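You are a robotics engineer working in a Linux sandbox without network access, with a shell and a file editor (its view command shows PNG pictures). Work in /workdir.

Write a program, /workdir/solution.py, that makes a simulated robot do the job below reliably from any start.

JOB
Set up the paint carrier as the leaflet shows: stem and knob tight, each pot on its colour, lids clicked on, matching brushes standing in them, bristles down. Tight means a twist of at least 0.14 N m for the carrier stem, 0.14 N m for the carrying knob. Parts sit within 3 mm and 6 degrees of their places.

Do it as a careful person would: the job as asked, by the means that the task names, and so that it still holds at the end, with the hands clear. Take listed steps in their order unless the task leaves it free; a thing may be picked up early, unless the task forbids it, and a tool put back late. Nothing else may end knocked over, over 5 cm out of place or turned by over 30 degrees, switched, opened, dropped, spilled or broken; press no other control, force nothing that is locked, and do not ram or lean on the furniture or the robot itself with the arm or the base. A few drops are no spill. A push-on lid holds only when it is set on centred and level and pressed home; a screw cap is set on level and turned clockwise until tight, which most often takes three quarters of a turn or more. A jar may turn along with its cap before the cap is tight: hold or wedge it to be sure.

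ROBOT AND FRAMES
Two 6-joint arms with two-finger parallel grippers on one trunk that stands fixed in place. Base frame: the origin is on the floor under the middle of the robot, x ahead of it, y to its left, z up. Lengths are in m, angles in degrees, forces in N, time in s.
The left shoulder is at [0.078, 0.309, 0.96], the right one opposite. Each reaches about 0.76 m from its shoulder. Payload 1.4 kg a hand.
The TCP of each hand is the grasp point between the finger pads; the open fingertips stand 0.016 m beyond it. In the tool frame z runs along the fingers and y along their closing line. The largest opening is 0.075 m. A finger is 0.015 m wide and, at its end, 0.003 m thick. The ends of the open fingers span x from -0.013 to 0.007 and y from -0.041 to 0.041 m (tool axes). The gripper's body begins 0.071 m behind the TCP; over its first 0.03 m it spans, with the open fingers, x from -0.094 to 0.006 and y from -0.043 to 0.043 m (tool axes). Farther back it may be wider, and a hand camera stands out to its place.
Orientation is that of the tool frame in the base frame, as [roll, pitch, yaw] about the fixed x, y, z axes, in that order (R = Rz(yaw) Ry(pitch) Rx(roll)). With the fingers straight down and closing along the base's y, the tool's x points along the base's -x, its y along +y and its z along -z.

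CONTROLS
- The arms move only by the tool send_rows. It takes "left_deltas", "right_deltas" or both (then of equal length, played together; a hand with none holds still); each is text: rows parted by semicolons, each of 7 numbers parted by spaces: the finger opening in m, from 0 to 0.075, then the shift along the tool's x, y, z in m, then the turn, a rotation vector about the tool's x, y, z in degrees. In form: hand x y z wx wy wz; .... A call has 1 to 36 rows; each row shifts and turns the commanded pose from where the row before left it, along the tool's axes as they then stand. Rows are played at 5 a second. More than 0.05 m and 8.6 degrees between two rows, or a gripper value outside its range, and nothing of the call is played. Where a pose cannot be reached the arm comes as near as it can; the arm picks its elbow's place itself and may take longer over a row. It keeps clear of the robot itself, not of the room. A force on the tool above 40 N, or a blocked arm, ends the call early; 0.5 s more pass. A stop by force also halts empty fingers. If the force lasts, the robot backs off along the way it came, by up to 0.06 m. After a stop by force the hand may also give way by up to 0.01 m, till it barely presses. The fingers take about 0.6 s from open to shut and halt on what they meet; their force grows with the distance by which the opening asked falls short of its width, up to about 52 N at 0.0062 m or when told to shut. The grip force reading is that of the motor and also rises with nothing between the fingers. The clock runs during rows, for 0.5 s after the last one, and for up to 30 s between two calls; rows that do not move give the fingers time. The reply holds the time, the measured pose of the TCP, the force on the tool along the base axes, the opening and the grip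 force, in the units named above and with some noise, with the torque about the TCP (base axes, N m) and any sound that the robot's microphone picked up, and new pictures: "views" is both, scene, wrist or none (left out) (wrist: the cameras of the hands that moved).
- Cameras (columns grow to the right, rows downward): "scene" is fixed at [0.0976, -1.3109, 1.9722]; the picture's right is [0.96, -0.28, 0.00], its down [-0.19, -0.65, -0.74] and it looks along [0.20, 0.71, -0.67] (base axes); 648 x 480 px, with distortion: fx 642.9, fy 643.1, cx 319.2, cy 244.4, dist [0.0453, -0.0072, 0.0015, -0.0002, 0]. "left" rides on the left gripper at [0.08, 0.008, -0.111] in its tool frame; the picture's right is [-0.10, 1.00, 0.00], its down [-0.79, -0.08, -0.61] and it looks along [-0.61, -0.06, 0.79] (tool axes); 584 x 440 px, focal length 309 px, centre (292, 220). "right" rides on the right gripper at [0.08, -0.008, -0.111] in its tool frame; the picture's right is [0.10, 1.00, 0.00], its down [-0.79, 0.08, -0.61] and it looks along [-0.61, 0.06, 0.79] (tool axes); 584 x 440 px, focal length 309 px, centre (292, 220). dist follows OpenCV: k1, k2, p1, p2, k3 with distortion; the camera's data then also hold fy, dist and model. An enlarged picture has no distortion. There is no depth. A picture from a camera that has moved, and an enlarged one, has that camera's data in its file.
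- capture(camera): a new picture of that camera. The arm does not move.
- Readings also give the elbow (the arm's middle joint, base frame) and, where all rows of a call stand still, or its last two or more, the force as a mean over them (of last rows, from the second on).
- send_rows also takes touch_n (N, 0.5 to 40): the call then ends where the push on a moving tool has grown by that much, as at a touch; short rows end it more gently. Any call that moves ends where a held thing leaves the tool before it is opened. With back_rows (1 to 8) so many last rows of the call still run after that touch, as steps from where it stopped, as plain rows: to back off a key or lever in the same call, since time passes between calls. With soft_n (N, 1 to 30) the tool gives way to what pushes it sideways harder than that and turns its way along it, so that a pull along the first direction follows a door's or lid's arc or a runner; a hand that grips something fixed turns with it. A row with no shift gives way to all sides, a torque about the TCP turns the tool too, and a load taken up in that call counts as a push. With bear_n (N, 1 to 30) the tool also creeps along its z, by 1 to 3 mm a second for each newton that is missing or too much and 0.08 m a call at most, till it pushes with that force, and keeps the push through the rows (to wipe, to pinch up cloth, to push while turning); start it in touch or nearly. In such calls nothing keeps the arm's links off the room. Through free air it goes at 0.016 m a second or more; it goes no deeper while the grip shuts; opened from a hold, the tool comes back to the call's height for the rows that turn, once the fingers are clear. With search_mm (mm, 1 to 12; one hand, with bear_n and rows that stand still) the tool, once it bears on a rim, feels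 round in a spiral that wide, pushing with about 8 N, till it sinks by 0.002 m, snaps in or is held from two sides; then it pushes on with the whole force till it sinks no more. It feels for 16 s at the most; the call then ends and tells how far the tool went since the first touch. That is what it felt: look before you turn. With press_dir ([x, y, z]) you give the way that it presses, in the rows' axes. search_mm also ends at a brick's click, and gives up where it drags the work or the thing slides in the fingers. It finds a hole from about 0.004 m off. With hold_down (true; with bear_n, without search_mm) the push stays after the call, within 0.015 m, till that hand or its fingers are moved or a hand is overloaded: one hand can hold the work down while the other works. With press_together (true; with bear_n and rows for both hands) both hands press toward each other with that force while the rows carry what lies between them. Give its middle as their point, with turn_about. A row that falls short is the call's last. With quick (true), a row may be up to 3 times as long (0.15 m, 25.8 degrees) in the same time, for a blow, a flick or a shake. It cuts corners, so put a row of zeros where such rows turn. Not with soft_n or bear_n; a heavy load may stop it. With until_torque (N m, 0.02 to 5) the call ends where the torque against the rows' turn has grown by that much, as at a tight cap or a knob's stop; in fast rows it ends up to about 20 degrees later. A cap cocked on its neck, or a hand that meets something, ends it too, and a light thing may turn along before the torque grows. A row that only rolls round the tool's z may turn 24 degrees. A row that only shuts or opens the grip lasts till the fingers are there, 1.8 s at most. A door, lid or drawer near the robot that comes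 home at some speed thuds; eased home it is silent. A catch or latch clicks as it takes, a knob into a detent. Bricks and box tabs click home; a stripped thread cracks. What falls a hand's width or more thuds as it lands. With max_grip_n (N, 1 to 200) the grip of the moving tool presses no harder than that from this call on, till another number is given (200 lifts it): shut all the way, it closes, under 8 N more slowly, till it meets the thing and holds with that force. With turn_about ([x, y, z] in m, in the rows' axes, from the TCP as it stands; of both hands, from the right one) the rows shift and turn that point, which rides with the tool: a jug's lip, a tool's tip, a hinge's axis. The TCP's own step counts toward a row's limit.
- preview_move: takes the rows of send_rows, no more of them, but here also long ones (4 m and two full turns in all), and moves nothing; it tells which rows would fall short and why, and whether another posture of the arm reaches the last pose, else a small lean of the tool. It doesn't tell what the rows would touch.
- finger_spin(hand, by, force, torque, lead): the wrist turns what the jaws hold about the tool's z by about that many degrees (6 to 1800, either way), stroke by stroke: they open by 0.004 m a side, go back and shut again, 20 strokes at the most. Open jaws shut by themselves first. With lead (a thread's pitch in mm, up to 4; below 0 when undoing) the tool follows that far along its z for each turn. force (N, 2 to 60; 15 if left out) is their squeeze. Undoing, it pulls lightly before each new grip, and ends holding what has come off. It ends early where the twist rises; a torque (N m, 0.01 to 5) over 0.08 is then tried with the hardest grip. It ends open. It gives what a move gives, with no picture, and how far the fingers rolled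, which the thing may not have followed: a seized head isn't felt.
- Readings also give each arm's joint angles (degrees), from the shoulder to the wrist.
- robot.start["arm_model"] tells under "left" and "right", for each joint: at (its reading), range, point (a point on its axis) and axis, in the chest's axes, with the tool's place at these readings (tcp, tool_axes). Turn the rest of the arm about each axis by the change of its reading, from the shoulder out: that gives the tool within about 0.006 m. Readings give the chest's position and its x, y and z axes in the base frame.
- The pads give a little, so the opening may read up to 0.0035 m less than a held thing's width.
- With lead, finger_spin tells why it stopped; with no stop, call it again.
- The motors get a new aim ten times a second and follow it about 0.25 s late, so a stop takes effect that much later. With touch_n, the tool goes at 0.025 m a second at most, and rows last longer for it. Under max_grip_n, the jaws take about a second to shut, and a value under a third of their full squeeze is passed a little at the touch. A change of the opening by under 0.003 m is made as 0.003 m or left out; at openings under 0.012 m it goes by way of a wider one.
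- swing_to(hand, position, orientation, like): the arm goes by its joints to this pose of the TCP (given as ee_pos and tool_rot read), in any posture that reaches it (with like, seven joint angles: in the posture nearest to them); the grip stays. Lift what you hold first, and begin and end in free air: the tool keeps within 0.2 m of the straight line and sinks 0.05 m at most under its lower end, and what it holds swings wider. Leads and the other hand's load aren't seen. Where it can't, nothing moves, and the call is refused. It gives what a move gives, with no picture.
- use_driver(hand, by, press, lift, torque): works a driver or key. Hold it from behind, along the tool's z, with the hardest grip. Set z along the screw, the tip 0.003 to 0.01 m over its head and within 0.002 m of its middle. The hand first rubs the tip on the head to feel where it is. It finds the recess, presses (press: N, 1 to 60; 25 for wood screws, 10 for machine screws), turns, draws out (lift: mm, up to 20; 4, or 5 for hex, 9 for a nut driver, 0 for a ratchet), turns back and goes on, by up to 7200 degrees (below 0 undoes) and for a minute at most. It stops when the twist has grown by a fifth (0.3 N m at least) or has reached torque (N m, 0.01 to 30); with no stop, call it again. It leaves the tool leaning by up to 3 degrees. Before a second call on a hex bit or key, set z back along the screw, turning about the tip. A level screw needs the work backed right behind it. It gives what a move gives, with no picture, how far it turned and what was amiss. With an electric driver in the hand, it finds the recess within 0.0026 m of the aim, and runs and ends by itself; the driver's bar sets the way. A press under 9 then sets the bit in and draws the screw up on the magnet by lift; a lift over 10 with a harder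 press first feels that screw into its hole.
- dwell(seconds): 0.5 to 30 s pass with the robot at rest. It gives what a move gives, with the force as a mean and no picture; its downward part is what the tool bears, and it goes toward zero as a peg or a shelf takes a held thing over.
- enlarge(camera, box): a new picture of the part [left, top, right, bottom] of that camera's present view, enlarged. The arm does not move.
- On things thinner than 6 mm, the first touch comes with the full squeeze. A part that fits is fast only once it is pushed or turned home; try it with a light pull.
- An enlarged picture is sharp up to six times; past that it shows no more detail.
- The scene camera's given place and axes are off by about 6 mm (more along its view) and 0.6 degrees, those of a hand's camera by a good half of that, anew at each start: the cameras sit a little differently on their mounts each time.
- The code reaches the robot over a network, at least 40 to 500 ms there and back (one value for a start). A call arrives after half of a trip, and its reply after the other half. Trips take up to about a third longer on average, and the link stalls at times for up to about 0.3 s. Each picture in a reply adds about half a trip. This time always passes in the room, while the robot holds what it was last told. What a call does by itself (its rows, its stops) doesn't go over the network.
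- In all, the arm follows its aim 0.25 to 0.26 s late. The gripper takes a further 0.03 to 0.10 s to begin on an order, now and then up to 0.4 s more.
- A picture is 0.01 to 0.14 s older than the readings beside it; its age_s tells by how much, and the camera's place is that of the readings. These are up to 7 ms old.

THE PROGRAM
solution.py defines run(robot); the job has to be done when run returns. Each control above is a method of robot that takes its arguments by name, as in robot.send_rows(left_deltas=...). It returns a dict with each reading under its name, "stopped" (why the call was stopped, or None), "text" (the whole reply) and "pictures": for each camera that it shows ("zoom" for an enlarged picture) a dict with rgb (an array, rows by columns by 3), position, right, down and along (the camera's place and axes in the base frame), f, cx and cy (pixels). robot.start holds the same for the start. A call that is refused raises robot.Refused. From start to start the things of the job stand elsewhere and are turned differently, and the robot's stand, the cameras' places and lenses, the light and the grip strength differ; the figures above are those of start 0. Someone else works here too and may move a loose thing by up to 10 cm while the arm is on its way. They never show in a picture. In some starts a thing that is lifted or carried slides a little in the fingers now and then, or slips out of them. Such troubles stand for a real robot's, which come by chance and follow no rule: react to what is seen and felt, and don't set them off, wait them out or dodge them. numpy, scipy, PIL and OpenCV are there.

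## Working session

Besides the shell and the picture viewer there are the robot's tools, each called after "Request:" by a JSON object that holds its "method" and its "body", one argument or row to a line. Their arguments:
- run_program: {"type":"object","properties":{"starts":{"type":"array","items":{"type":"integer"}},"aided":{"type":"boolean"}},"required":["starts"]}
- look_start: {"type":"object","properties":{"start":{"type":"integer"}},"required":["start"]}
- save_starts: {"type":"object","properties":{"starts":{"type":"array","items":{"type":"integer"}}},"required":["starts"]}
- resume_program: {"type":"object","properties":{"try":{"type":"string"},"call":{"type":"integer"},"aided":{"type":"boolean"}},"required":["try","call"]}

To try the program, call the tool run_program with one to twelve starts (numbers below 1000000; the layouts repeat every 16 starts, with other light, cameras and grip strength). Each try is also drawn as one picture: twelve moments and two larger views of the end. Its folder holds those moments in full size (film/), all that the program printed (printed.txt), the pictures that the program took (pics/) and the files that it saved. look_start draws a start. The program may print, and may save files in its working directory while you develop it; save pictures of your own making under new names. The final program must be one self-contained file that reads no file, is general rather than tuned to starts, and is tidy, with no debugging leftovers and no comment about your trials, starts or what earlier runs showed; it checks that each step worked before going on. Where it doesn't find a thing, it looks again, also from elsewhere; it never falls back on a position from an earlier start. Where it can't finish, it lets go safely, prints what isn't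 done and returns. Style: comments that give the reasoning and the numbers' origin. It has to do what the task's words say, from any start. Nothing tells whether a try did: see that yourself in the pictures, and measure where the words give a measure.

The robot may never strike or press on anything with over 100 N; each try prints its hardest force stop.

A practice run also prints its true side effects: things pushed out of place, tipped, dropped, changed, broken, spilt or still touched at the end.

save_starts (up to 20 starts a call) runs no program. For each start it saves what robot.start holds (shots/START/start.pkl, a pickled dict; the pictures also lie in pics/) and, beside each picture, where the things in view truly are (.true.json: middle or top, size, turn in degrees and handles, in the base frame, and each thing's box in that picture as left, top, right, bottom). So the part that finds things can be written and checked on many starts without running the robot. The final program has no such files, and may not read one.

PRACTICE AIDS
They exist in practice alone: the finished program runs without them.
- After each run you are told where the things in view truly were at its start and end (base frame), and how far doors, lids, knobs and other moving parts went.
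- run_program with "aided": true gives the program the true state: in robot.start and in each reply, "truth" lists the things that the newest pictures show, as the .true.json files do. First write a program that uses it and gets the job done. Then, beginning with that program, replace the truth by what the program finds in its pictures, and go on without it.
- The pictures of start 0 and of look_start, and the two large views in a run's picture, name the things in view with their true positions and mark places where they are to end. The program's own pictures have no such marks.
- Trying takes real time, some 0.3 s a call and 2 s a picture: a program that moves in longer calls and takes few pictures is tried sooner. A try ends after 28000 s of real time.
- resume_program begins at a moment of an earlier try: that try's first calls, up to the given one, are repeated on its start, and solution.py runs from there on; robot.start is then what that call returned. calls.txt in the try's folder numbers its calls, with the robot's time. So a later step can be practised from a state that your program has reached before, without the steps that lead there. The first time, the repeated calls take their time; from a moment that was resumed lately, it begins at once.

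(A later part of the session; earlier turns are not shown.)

View /workdir/dev/sc0.png

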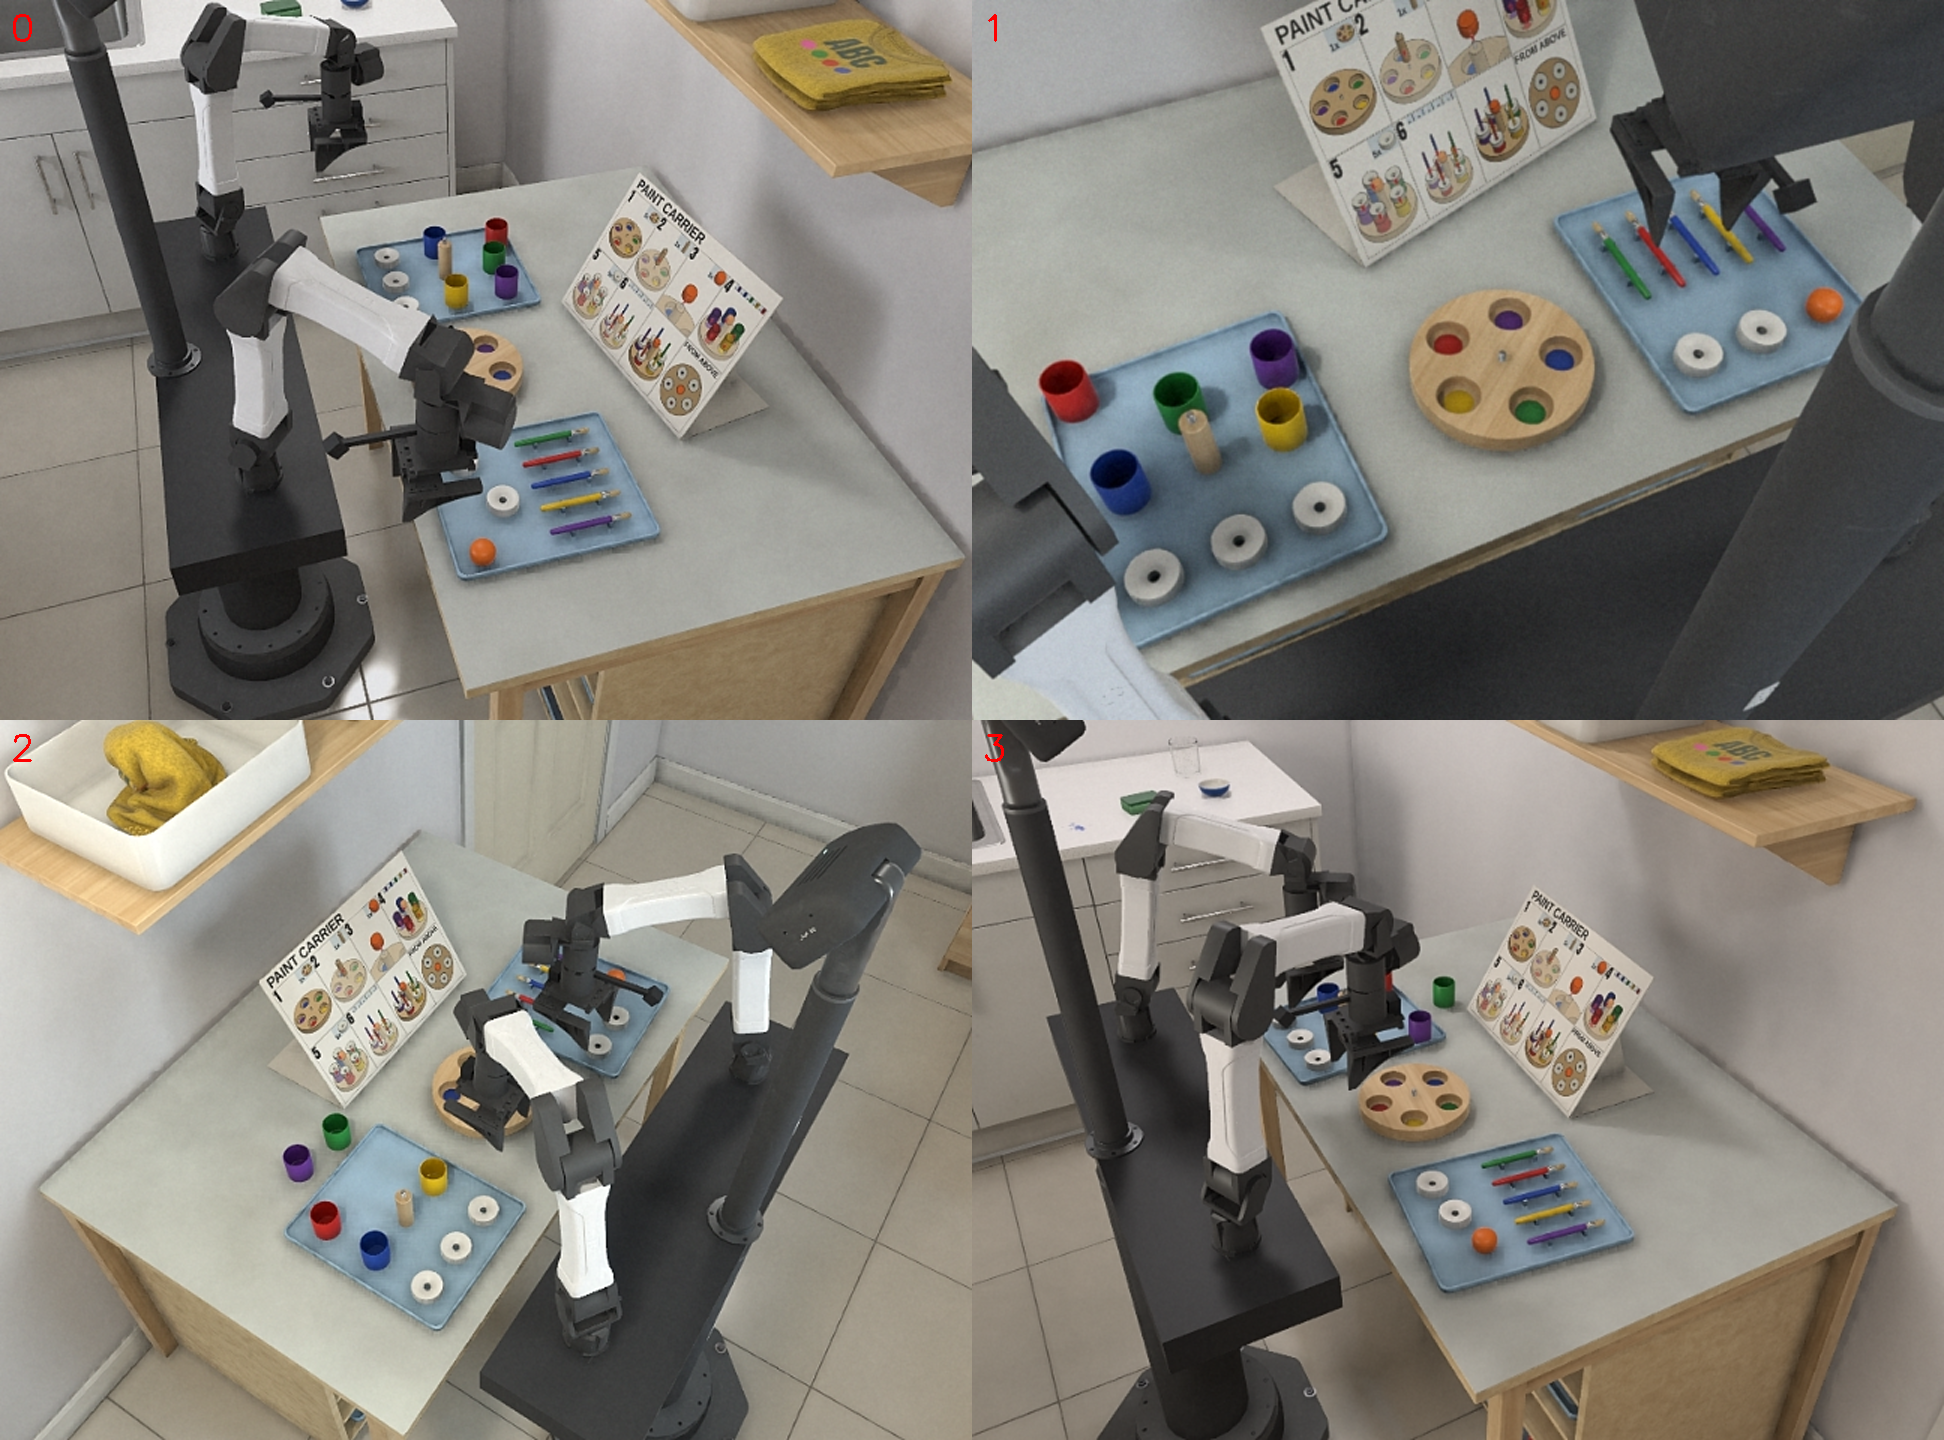

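View /workdir/dev/sc1.png

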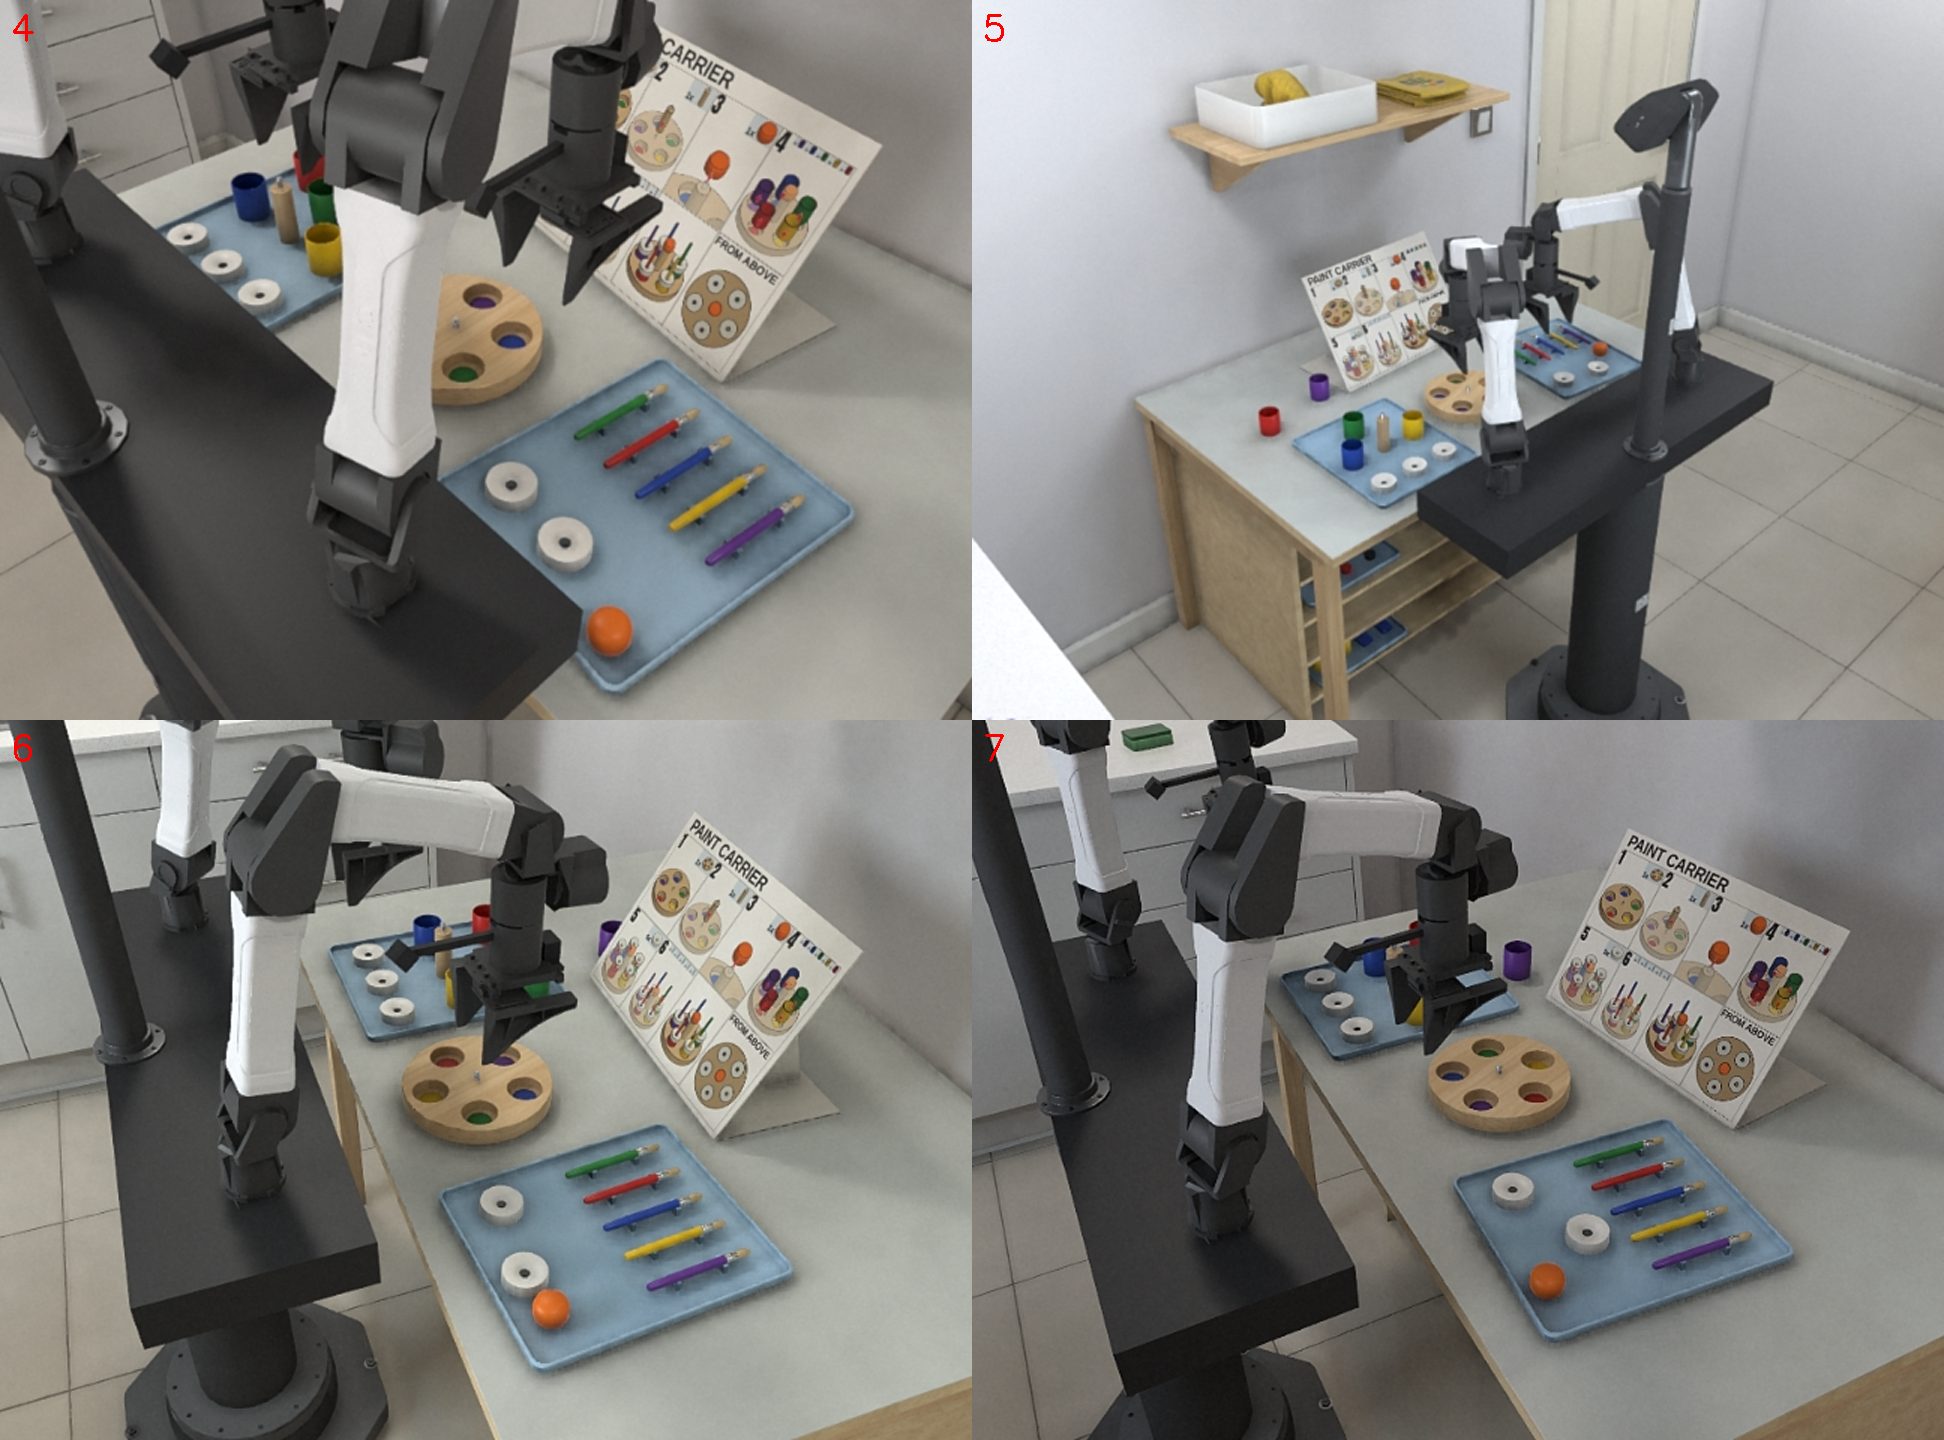

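View /workdir/dev/sc2.png

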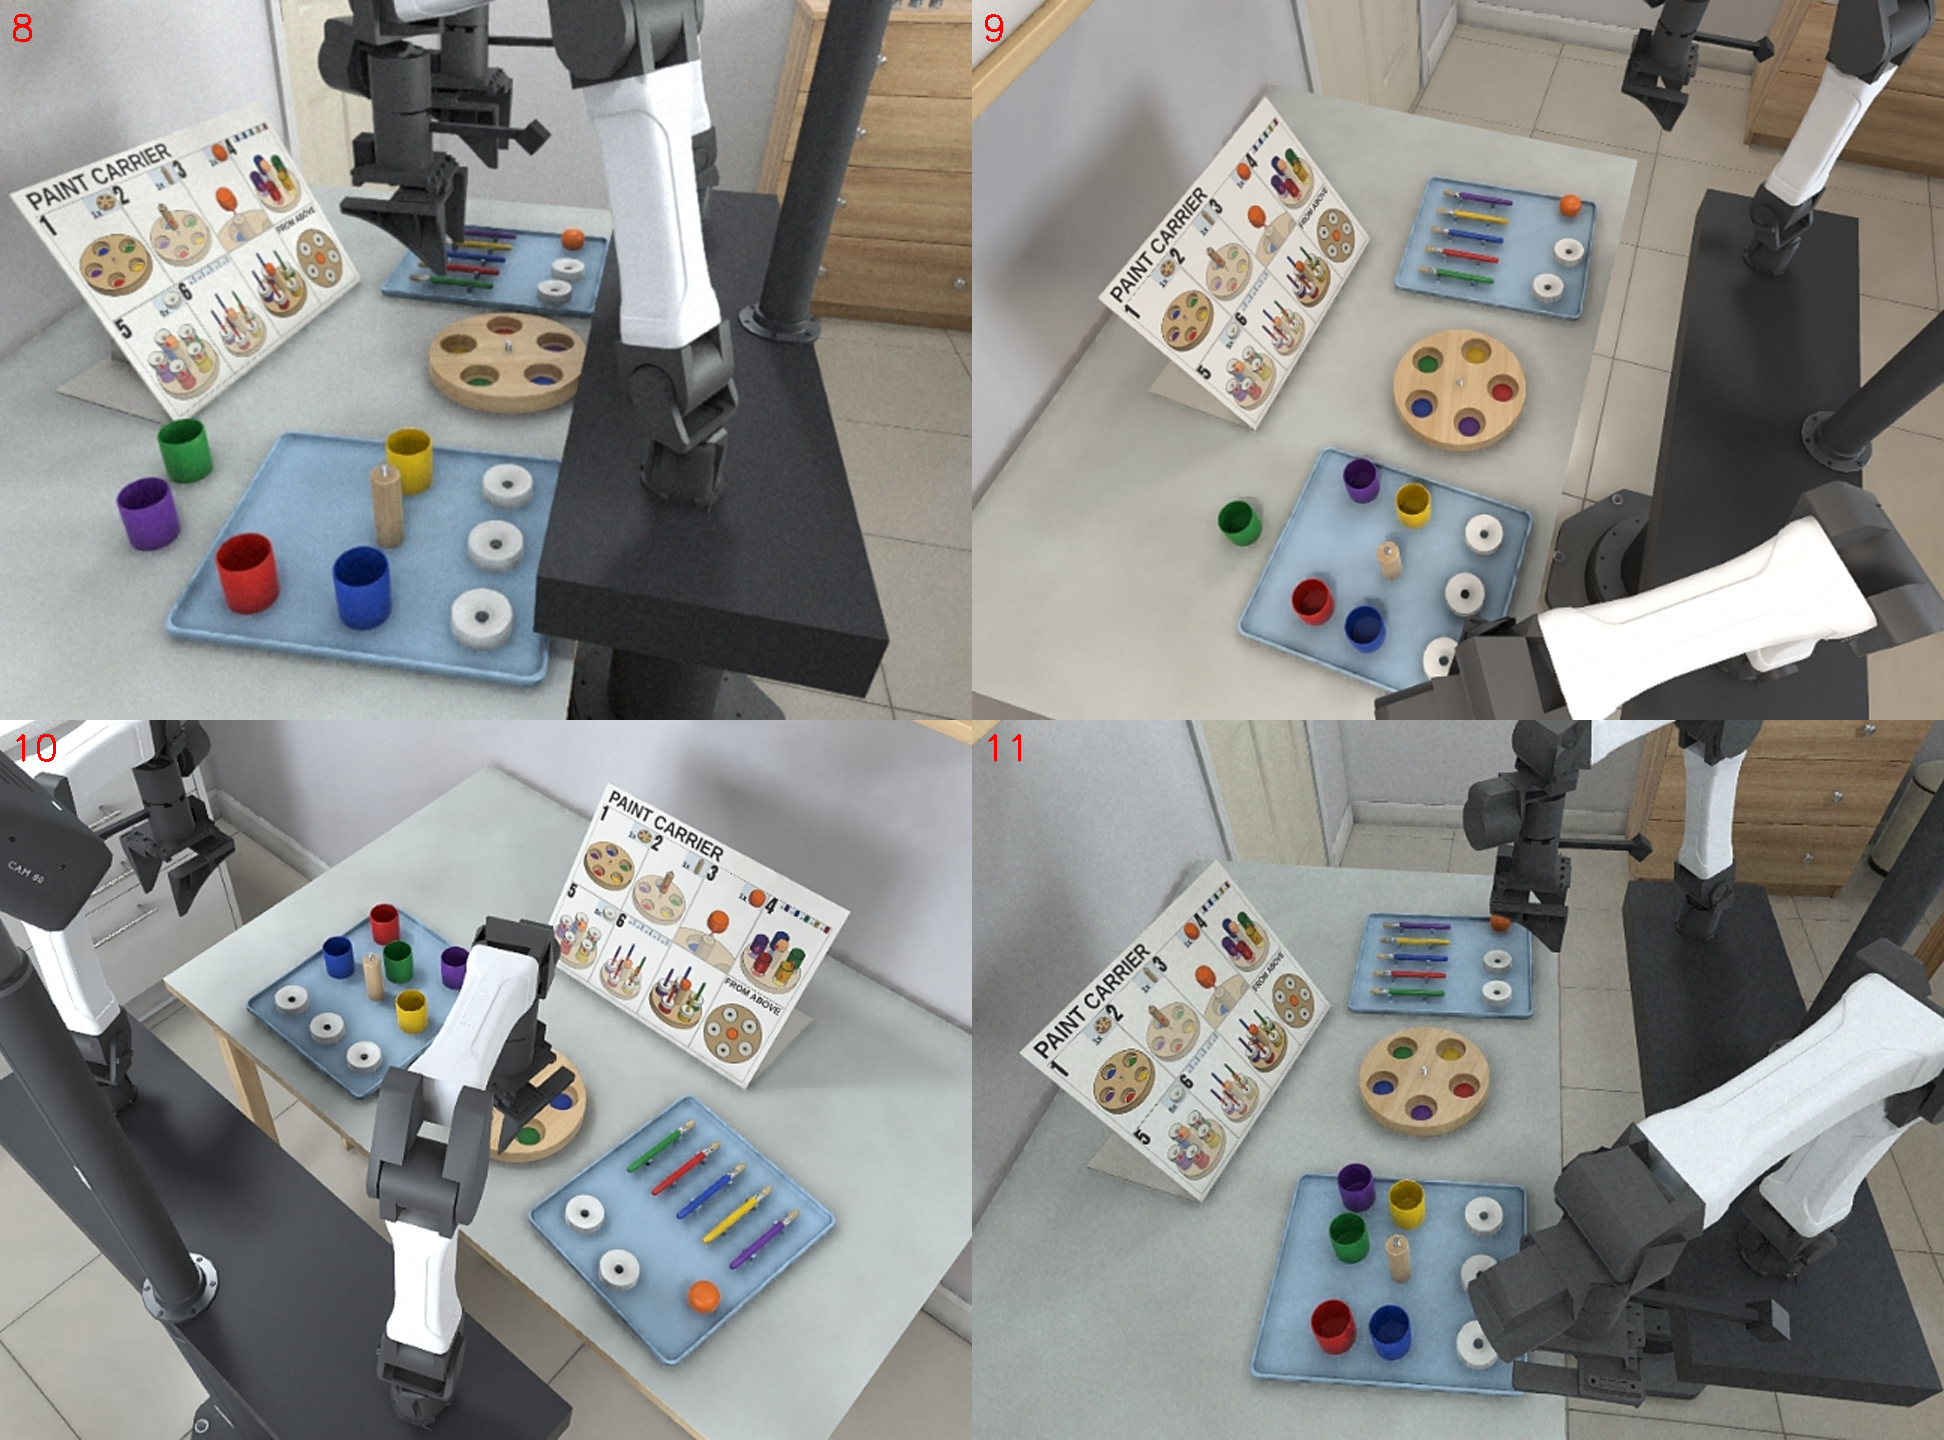

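View /workdir/dev/sc3.png

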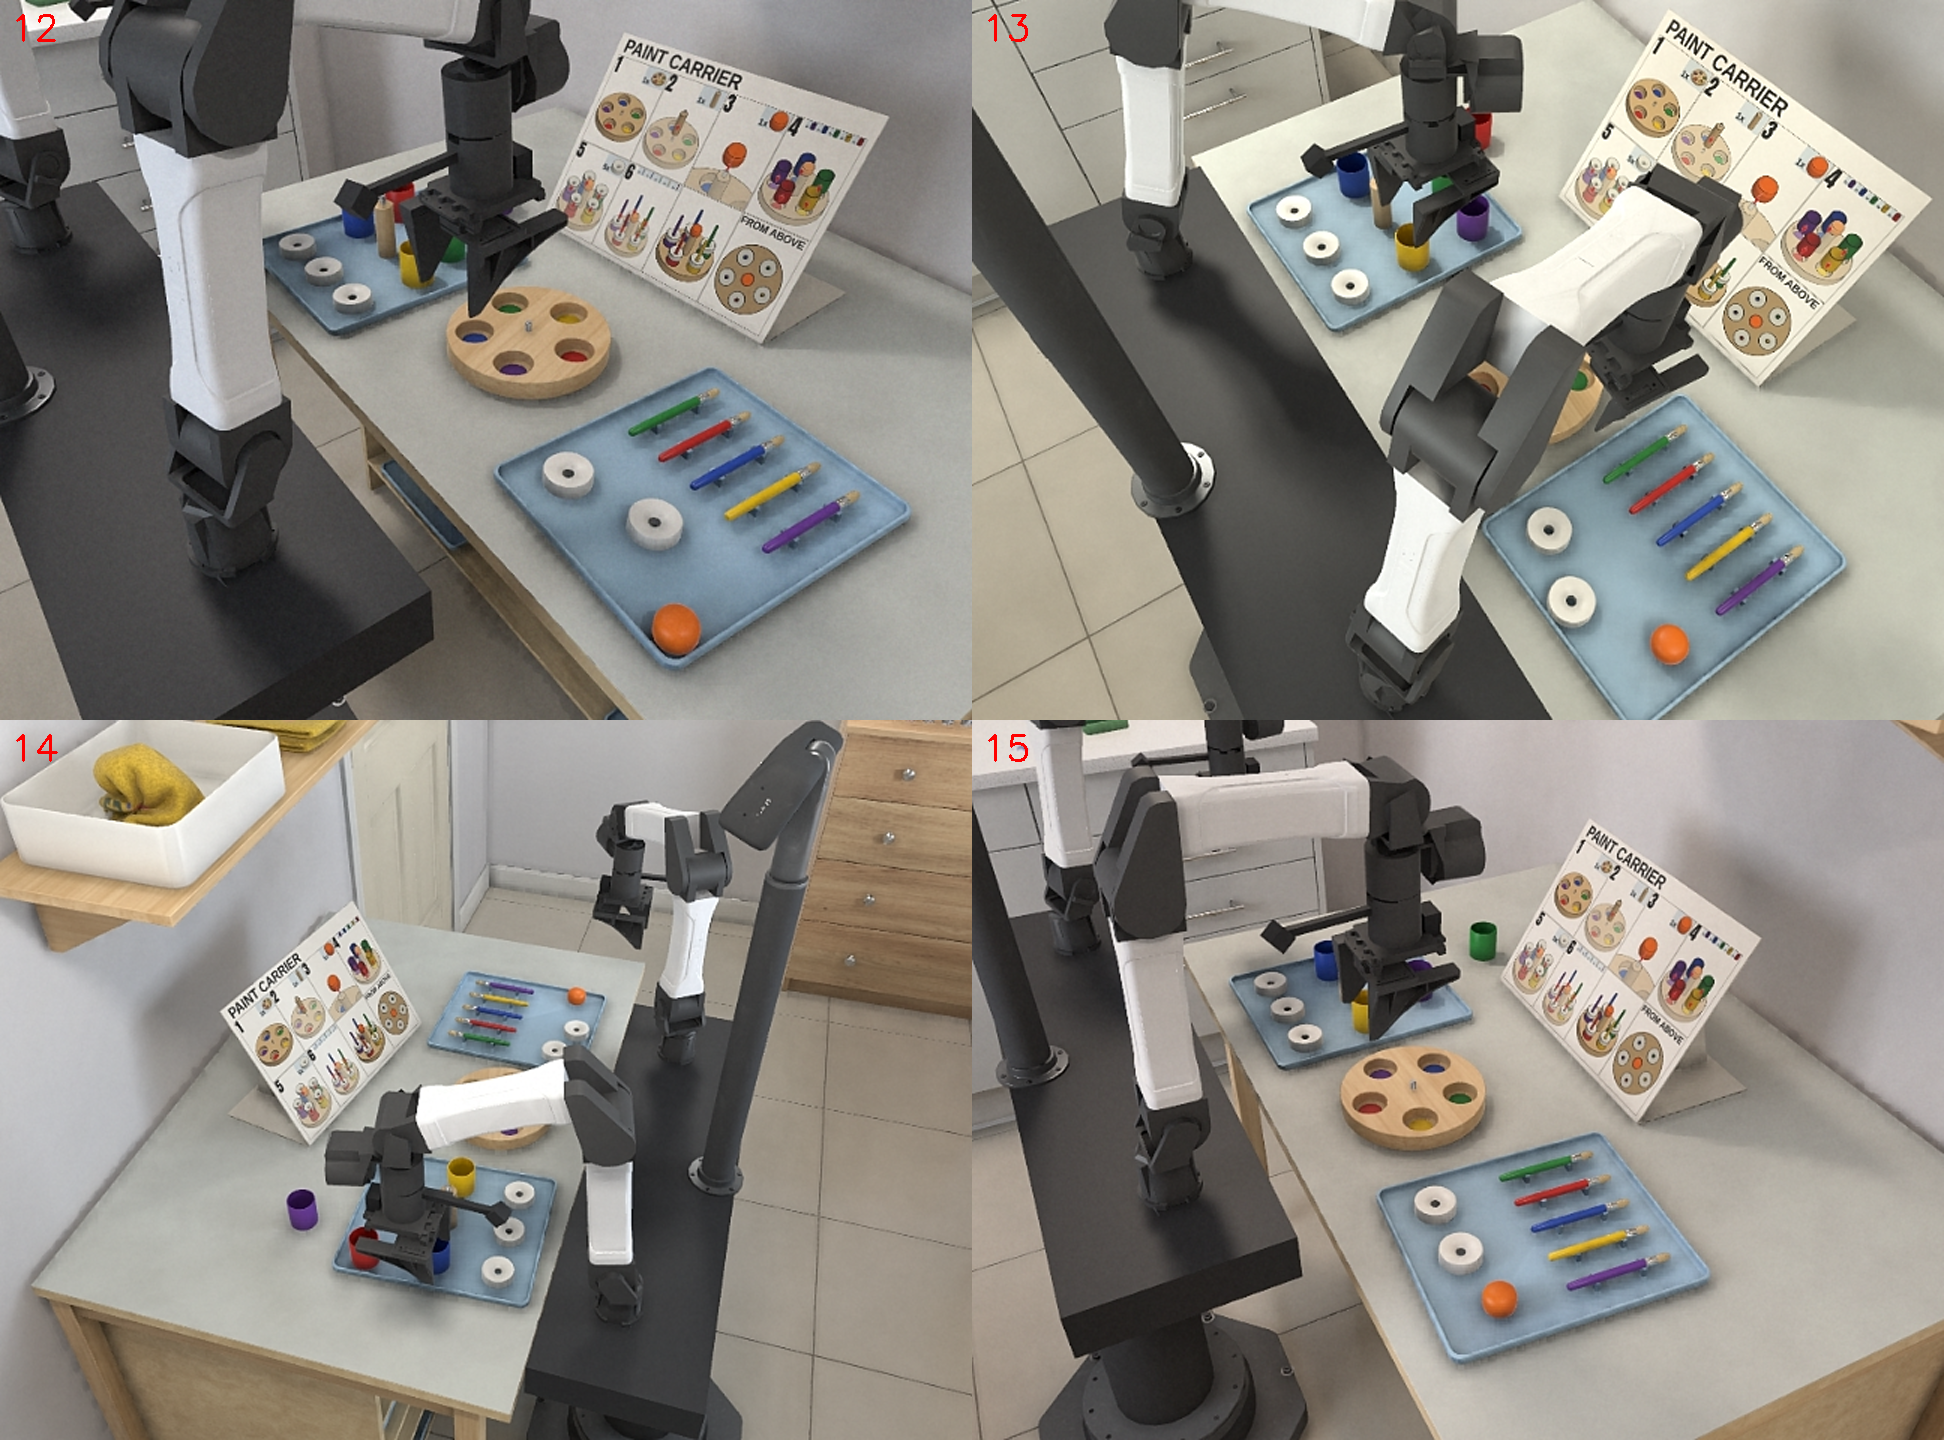

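```bash
cd /workdir; cat > solution.py <<'EOF'
import numpy as np, time, os
def run(robot):
    print(os.getcwd(), dir(robot))
    boxes=[[360,10,600,235],[395,30,495,115],[470,60,590,160],[365,100,465,185],[430,130,540,225],[285,180,420,275],[220,110,320,200],[180,140,260,215],[400,240,600,380],[410,385,490,450],[345,290,465,375],[250,100,400,220]]
    for b in boxes:
        t=time.time()
        r=robot.enlarge(camera='scene',box=b)
        print(time.time()-t, r['text'])
        print({k:v for k,v in r['pictures']['zoom'].items() if k!='rgb'}, r['pictures']['zoom']['rgb'].shape)
        for t in r.get('truth',[]): print('   ',t)
EOF
```

```text
(no output)
```

Request:
{"method": "run_program", "body": {
  "starts": [12],
  "aided": true
}}

```text
start 12: the program ran to its end; ended at 2 s after 12 calls; force stops 0; side effects: none; picture: runs/002_start12/film.png
truly, at the start (base frame, m): carrier base middle [0.513, -0.118, 0.761], turned 18.0 degrees; red pot middle [0.563, 0.273, 0.771], turned -158.0 degrees; red stubby brush middle [0.558, -0.375, 0.756], turned -93.0 degrees; yellow pot middle [0.483, 0.098, 0.771], turned -91.0 degrees; yellow stubby brush middle [0.553, -0.471, 0.756], turned -93.0 degrees; green pot middle [0.559, 0.127, 0.771], turned 38.0 degrees; green stubby brush middle [0.56, -0.327, 0.756], turned -93.0 degrees; blue pot middle [0.485, 0.27, 0.771], turned -91.0 degrees; blue stubby brush middle [0.555, -0.423, 0.756], turned -93.0 degrees; purple stubby brush middle [0.55, -0.519, 0.756], turned -93.0 degrees; funnel lid middle [0.38, 0.271, 0.752], turned 89.0 degrees; funnel lid middle [0.379, 0.185, 0.752], turned 89.0 degrees; funnel lid middle [0.378, 0.099, 0.752], turned 89.0 degrees; funnel lid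 middle [0.399, -0.329, 0.752], turned 87.0 degrees; funnel lid middle [0.425, -0.429, 0.752], turned -166.0 degrees; carrier stem middle [0.484, 0.184, 0.793], turned 89.0 degrees
truly, at the end (base frame, m): carrier base middle [0.513, -0.118, 0.761], turned 18.0 degrees; red pot middle [0.563, 0.273, 0.771], turned -158.0 degrees; red stubby brush middle [0.558, -0.375, 0.756], turned -93.0 degrees; yellow pot middle [0.483, 0.098, 0.771], turned -91.0 degrees; yellow stubby brush middle [0.553, -0.471, 0.756], turned -93.0 degrees; green pot middle [0.559, 0.127, 0.771], turned 38.0 degrees; green stubby brush middle [0.56, -0.327, 0.756], turned -93.0 degrees; blue pot middle [0.485, 0.27, 0.771], turned -91.0 degrees; blue stubby brush middle [0.555, -0.423, 0.756], turned -93.0 degrees; purple pot middle [0.709, 0.206, 0.767], turned 53.0 degrees; purple stubby brush middle [0.55, -0.519, 0.756], turned -93.0 degrees; funnel lid middle [0.38, 0.271, 0.752], turned 89.0 degrees; funnel lid middle [0.379, 0.185, 0.752], turned 89.0 degrees; funnel lid middle [0.378, 0.099, 0.752], turned 89.0 degrees; funnel lid middle [0.399, -0.329, 0.752], turned 87.0 degrees; funnel lid middle [0.425, -0.429, 0.752], turned -166.0 degrees
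.509 , -0.7779]), 'along': array([ 0.4563,  0.63  , -0.6284]), 'f': 2218.4, 'cx': 300.6, 'cy': 579.3, 'age_s': 0.039} (481, 648, 3)
    {'name': 'carrier base', 'centre': [0.513, -0.118, 0.761], 'size': [0.208, 0.208, 0.042], 'yaw': 18.0, 'tilt': 0, 'foot_top_z': [0.74, 0.782]}
    {'name': 'red pot', 'centre': [0.563, 0.273, 0.771], 'size': [0.048, 0.048, 0.054], 'yaw': -158.0, 'tilt': 0, 'foot_top_z': [0.744, 0.798]}
    {'name': 'red stubby brush', 'centre': [0.558, -0.375, 0.756], 'size': [0.011, 0.011, 0.136], 'yaw': -93.0, 'tilt': 90, 'foot_top_z': [0.751, 0.762]}
    {'name': 'yellow pot', 'centre': [0.483, 0.098, 0.771], 'size': [0.048, 0.048, 0.054], 'yaw': -91.0, 'tilt': 0, 'foot_top_z': [0.744, 0.798]}
    {'name': 'yellow stubby brush', 'centre': [0.553, -0.471, 0.756], 'size': [0.011, 0.011, 0.136], 'yaw': -93.0, 'tilt': 90, 'foot_top_z': [0.751, 0.762]}
    {'name': 'green pot', 'centre': [0.559, 0.127, 0.771], 'size': [0.048, 0.048, 0.054], 'yaw': 38.0, 'tilt': 0, 'foot_top_z': [0.744, 0.798]}
    {'name': 'green stubby brush', 'centre': [0.56, -0.327, 0.756], 'size': [0.011, 0.011, 0.136], 'yaw': -93.0, 'tilt': 90, 'foot_top_z': [0.751, 0.762]}
    {'name': 'blue pot', 'centre': [0.485, 0.27, 0.771], 'size': [0.048, 0.048, 0.054], 'yaw': -91.0, 'tilt': 0, 'foot_top_z': [0.744, 0.798]}
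    {'name': 'blue stubby brush', 'centre': [0.555, -0.423, 0.756], 'size': [0.011, 0.011, 0.136], 'yaw': -93.0, 'tilt': 90, 'foot_top_z': [0.751, 0.762]}
    {'name': 'purple pot', 'centre': [0.709, 0.206, 0.767], 'size': [0.048, 0.048, 0.054], 'yaw': 53.0, 'tilt': 0, 'foot_top_z': [0.74, 0.794]}
    {'name': 'purple stubby brush', 'centre': [0.55, -0.519, 0.756], 'size': [0.011, 0.011, 0.136], 'yaw': -93.0, 'tilt': 90, 'foot_top_z': [0.751, 0.762]}
    {'name': 'funnel lid', 'centre': [0.38, 0.271, 0.752], 'size': [0.055, 0.055, 0.016], 'yaw': 89.0, 'tilt': 0, 'foot_top_z': [0.744, 0.76]}
    {'name': 'funnel lid', 'centre': [0.379, 0.185, 0.752], 'size': [0.055, 0.055, 0.016], 'yaw': 89.0, 'tilt': 0, 'foot_top_z': [0.744, 0.76]}
    {'name': 'funnel lid', 'centre': [0.378, 0.099, 0.752], 'size': [0.055, 0.055, 0.016], 'yaw': 89.0, 'tilt': 0, 'foot_top_z': [0.744, 0.76]}
    {'name': 'funnel lid', 'centre': [0.399, -0.329, 0.752], 'size': [0.055, 0.055, 0.016], 'yaw': 87.0, 'tilt': 0, 'foot_top_z': [0.744, 0.76]}
    {'name': 'funnel lid', 'centre': [0.425, -0.429, 0.752], 'size': [0.055, 0.055, 0.016], 'yaw': -166.0, 'tilt': 0, 'foot_top_z': [0.744, 0.76]}
```

```bash
cd /workdir; ls -R runs/002_start12 | head -70; grep -v "^    {" runs/002_start12/printed.txt | cut -c1-600 | head -8; grep -E "knob|stem" runs/002_start12/printed.txt | sort | uniq; cat runs/002_start12/calls.txt | head -3
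```

```text
runs/002_start12:
calls.txt
film
film.png
pics
printed.txt
solution.py

runs/002_start12/film:
00_0s.png
01_0s.png
02_0s.png
03_0s.png
04_0s.png
05_0s.png
06_2s.png
07_2s.png
08_2s.png
09_2s.png
10_2s.png
11_2s.png

runs/002_start12/pics:
000_left.json
000_left.png
000_right.json
000_right.png
000_scene.json
000_scene.png
001_zoom.json
001_zoom.png
002_zoom.json
002_zoom.png
003_zoom.json
003_zoom.png
004_zoom.json
004_zoom.png
005_zoom.json
005_zoom.png
006_zoom.json
006_zoom.png
007_zoom.json
007_zoom.png
008_zoom.json
008_zoom.png
009_zoom.json
009_zoom.png
010_zoom.json
010_zoom.png
011_zoom.json
011_zoom.png
012_zoom.json
012_zoom.png
/workdir/runs/002_start12 ['Refused', '__class__', '__copy__', '__deepcopy__', '__delattr__', '__dict__', '__dir__', '__doc__', '__eq__', '__firstlineno__', '__format__', '__ge__', '__getattr__', '__getattribute__', '__getstate__', '__gt__', '__hash__', '__init__', '__init_subclass__', '__le__', '__lt__', '__module__', '__ne__', '__new__', '__reduce__', '__reduce_ex__', '__repr__', '__setattr__', '__sizeof__', '__static_attributes__', '__str__', '__subclasshook__', '__weakref__', '_answer', '_n', 'start']
0.48227906227111816 2.15 times; it has an f, cx and cy of its own
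{'position': array([-0.0331, -0.7736,  1.3877]), 'right': array([ 0.8099, -0.5866,  0.    ]), 'down': array([-0.3686, -0.509 , -0.7779]), 'along': array([ 0.4563,  0.63  , -0.6284]), 'f': 1187.7, 'cx': -18.9, 'cy': 501.4, 'age_s': 0.067} (481, 648, 3)
0.41133689880371094 5.70 times; it has an f, cx and cy of its own
{'position': array([-0.0331, -0.7736,  1.3877]), 'right': array([ 0.8099, -0.5866,  0.    ]), 'down': array([-0.3686, -0.509 , -0.7779]), 'along': array([ 0.4563,  0.63  , -0.6284]), 'f': 3143.4, 'cx': -388.7, 'cy': 1214.7, 'age_s': 0.064} (481, 648, 3)
0.3877837657928467 4.83 times; it has an f, cx and cy of its own
{'position': array([-0.0331, -0.7736,  1.3877]), 'right': array([ 0.8099, -0.5866,  0.    ]), 'down': array([-0.3686, -0.509 , -0.7779]), 'along': array([ 0.4563,  0.63  , -0.6284]), 'f': 2666.8, 'cx': -686.0, 'cy': 885.8, 'age_s': 0.071} (481, 648, 3)
0.39897656440734863 5.67 times; it has an f, cx and cy of its own
    {'name': 'carrier stem', 'centre': [0.484, 0.184, 0.793], 'size': [0.028, 0.028, 0.098], 'yaw': 89.0, 'tilt': 0, 'foot_top_z': [0.744, 0.842]}
1 0.1 s enlarge
2 0.2 s enlarge
3 0.3 s enlarge
```

```bash
cd /workdir; cat > dev/mont.py <<'EOF'
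import sys,cv2,numpy as np,glob,os
# usage: mont.py out cols scale files...
out,cols,sc=sys.argv[1],int(sys.argv[2]),float(sys.argv[3])
ims=[]
for f in sys.argv[4:]:
    im=cv2.imread(f); im=cv2.resize(im,None,fx=sc,fy=sc,interpolation=cv2.INTER_AREA if sc<1 else cv2.INTER_CUBIC)
    cv2.putText(im,os.path.basename(f)[:-4],(4,14),0,0.5,(0,0,255),1); ims.append(im)
H=max(i.shape[0] for i in ims);W=max(i.shape[1] for i in ims)
rows=(len(ims)+cols-1)//cols
M=np.zeros((rows*H,cols*W,3),np.uint8)
for k,i in enumerate(ims): M[k//cols*H:k//cols*H+i.shape[0],k%cols*W:k%cols*W+i.shape[1]]=i
cv2.imwrite(out,M)
EOF
python3 dev/mont.py dev/m.png 3 1 runs/002_start12/pics/0{01,02,03,04,05,06,07,08,09,10,11,12}_zoom.png
```

```text
(no output)
```

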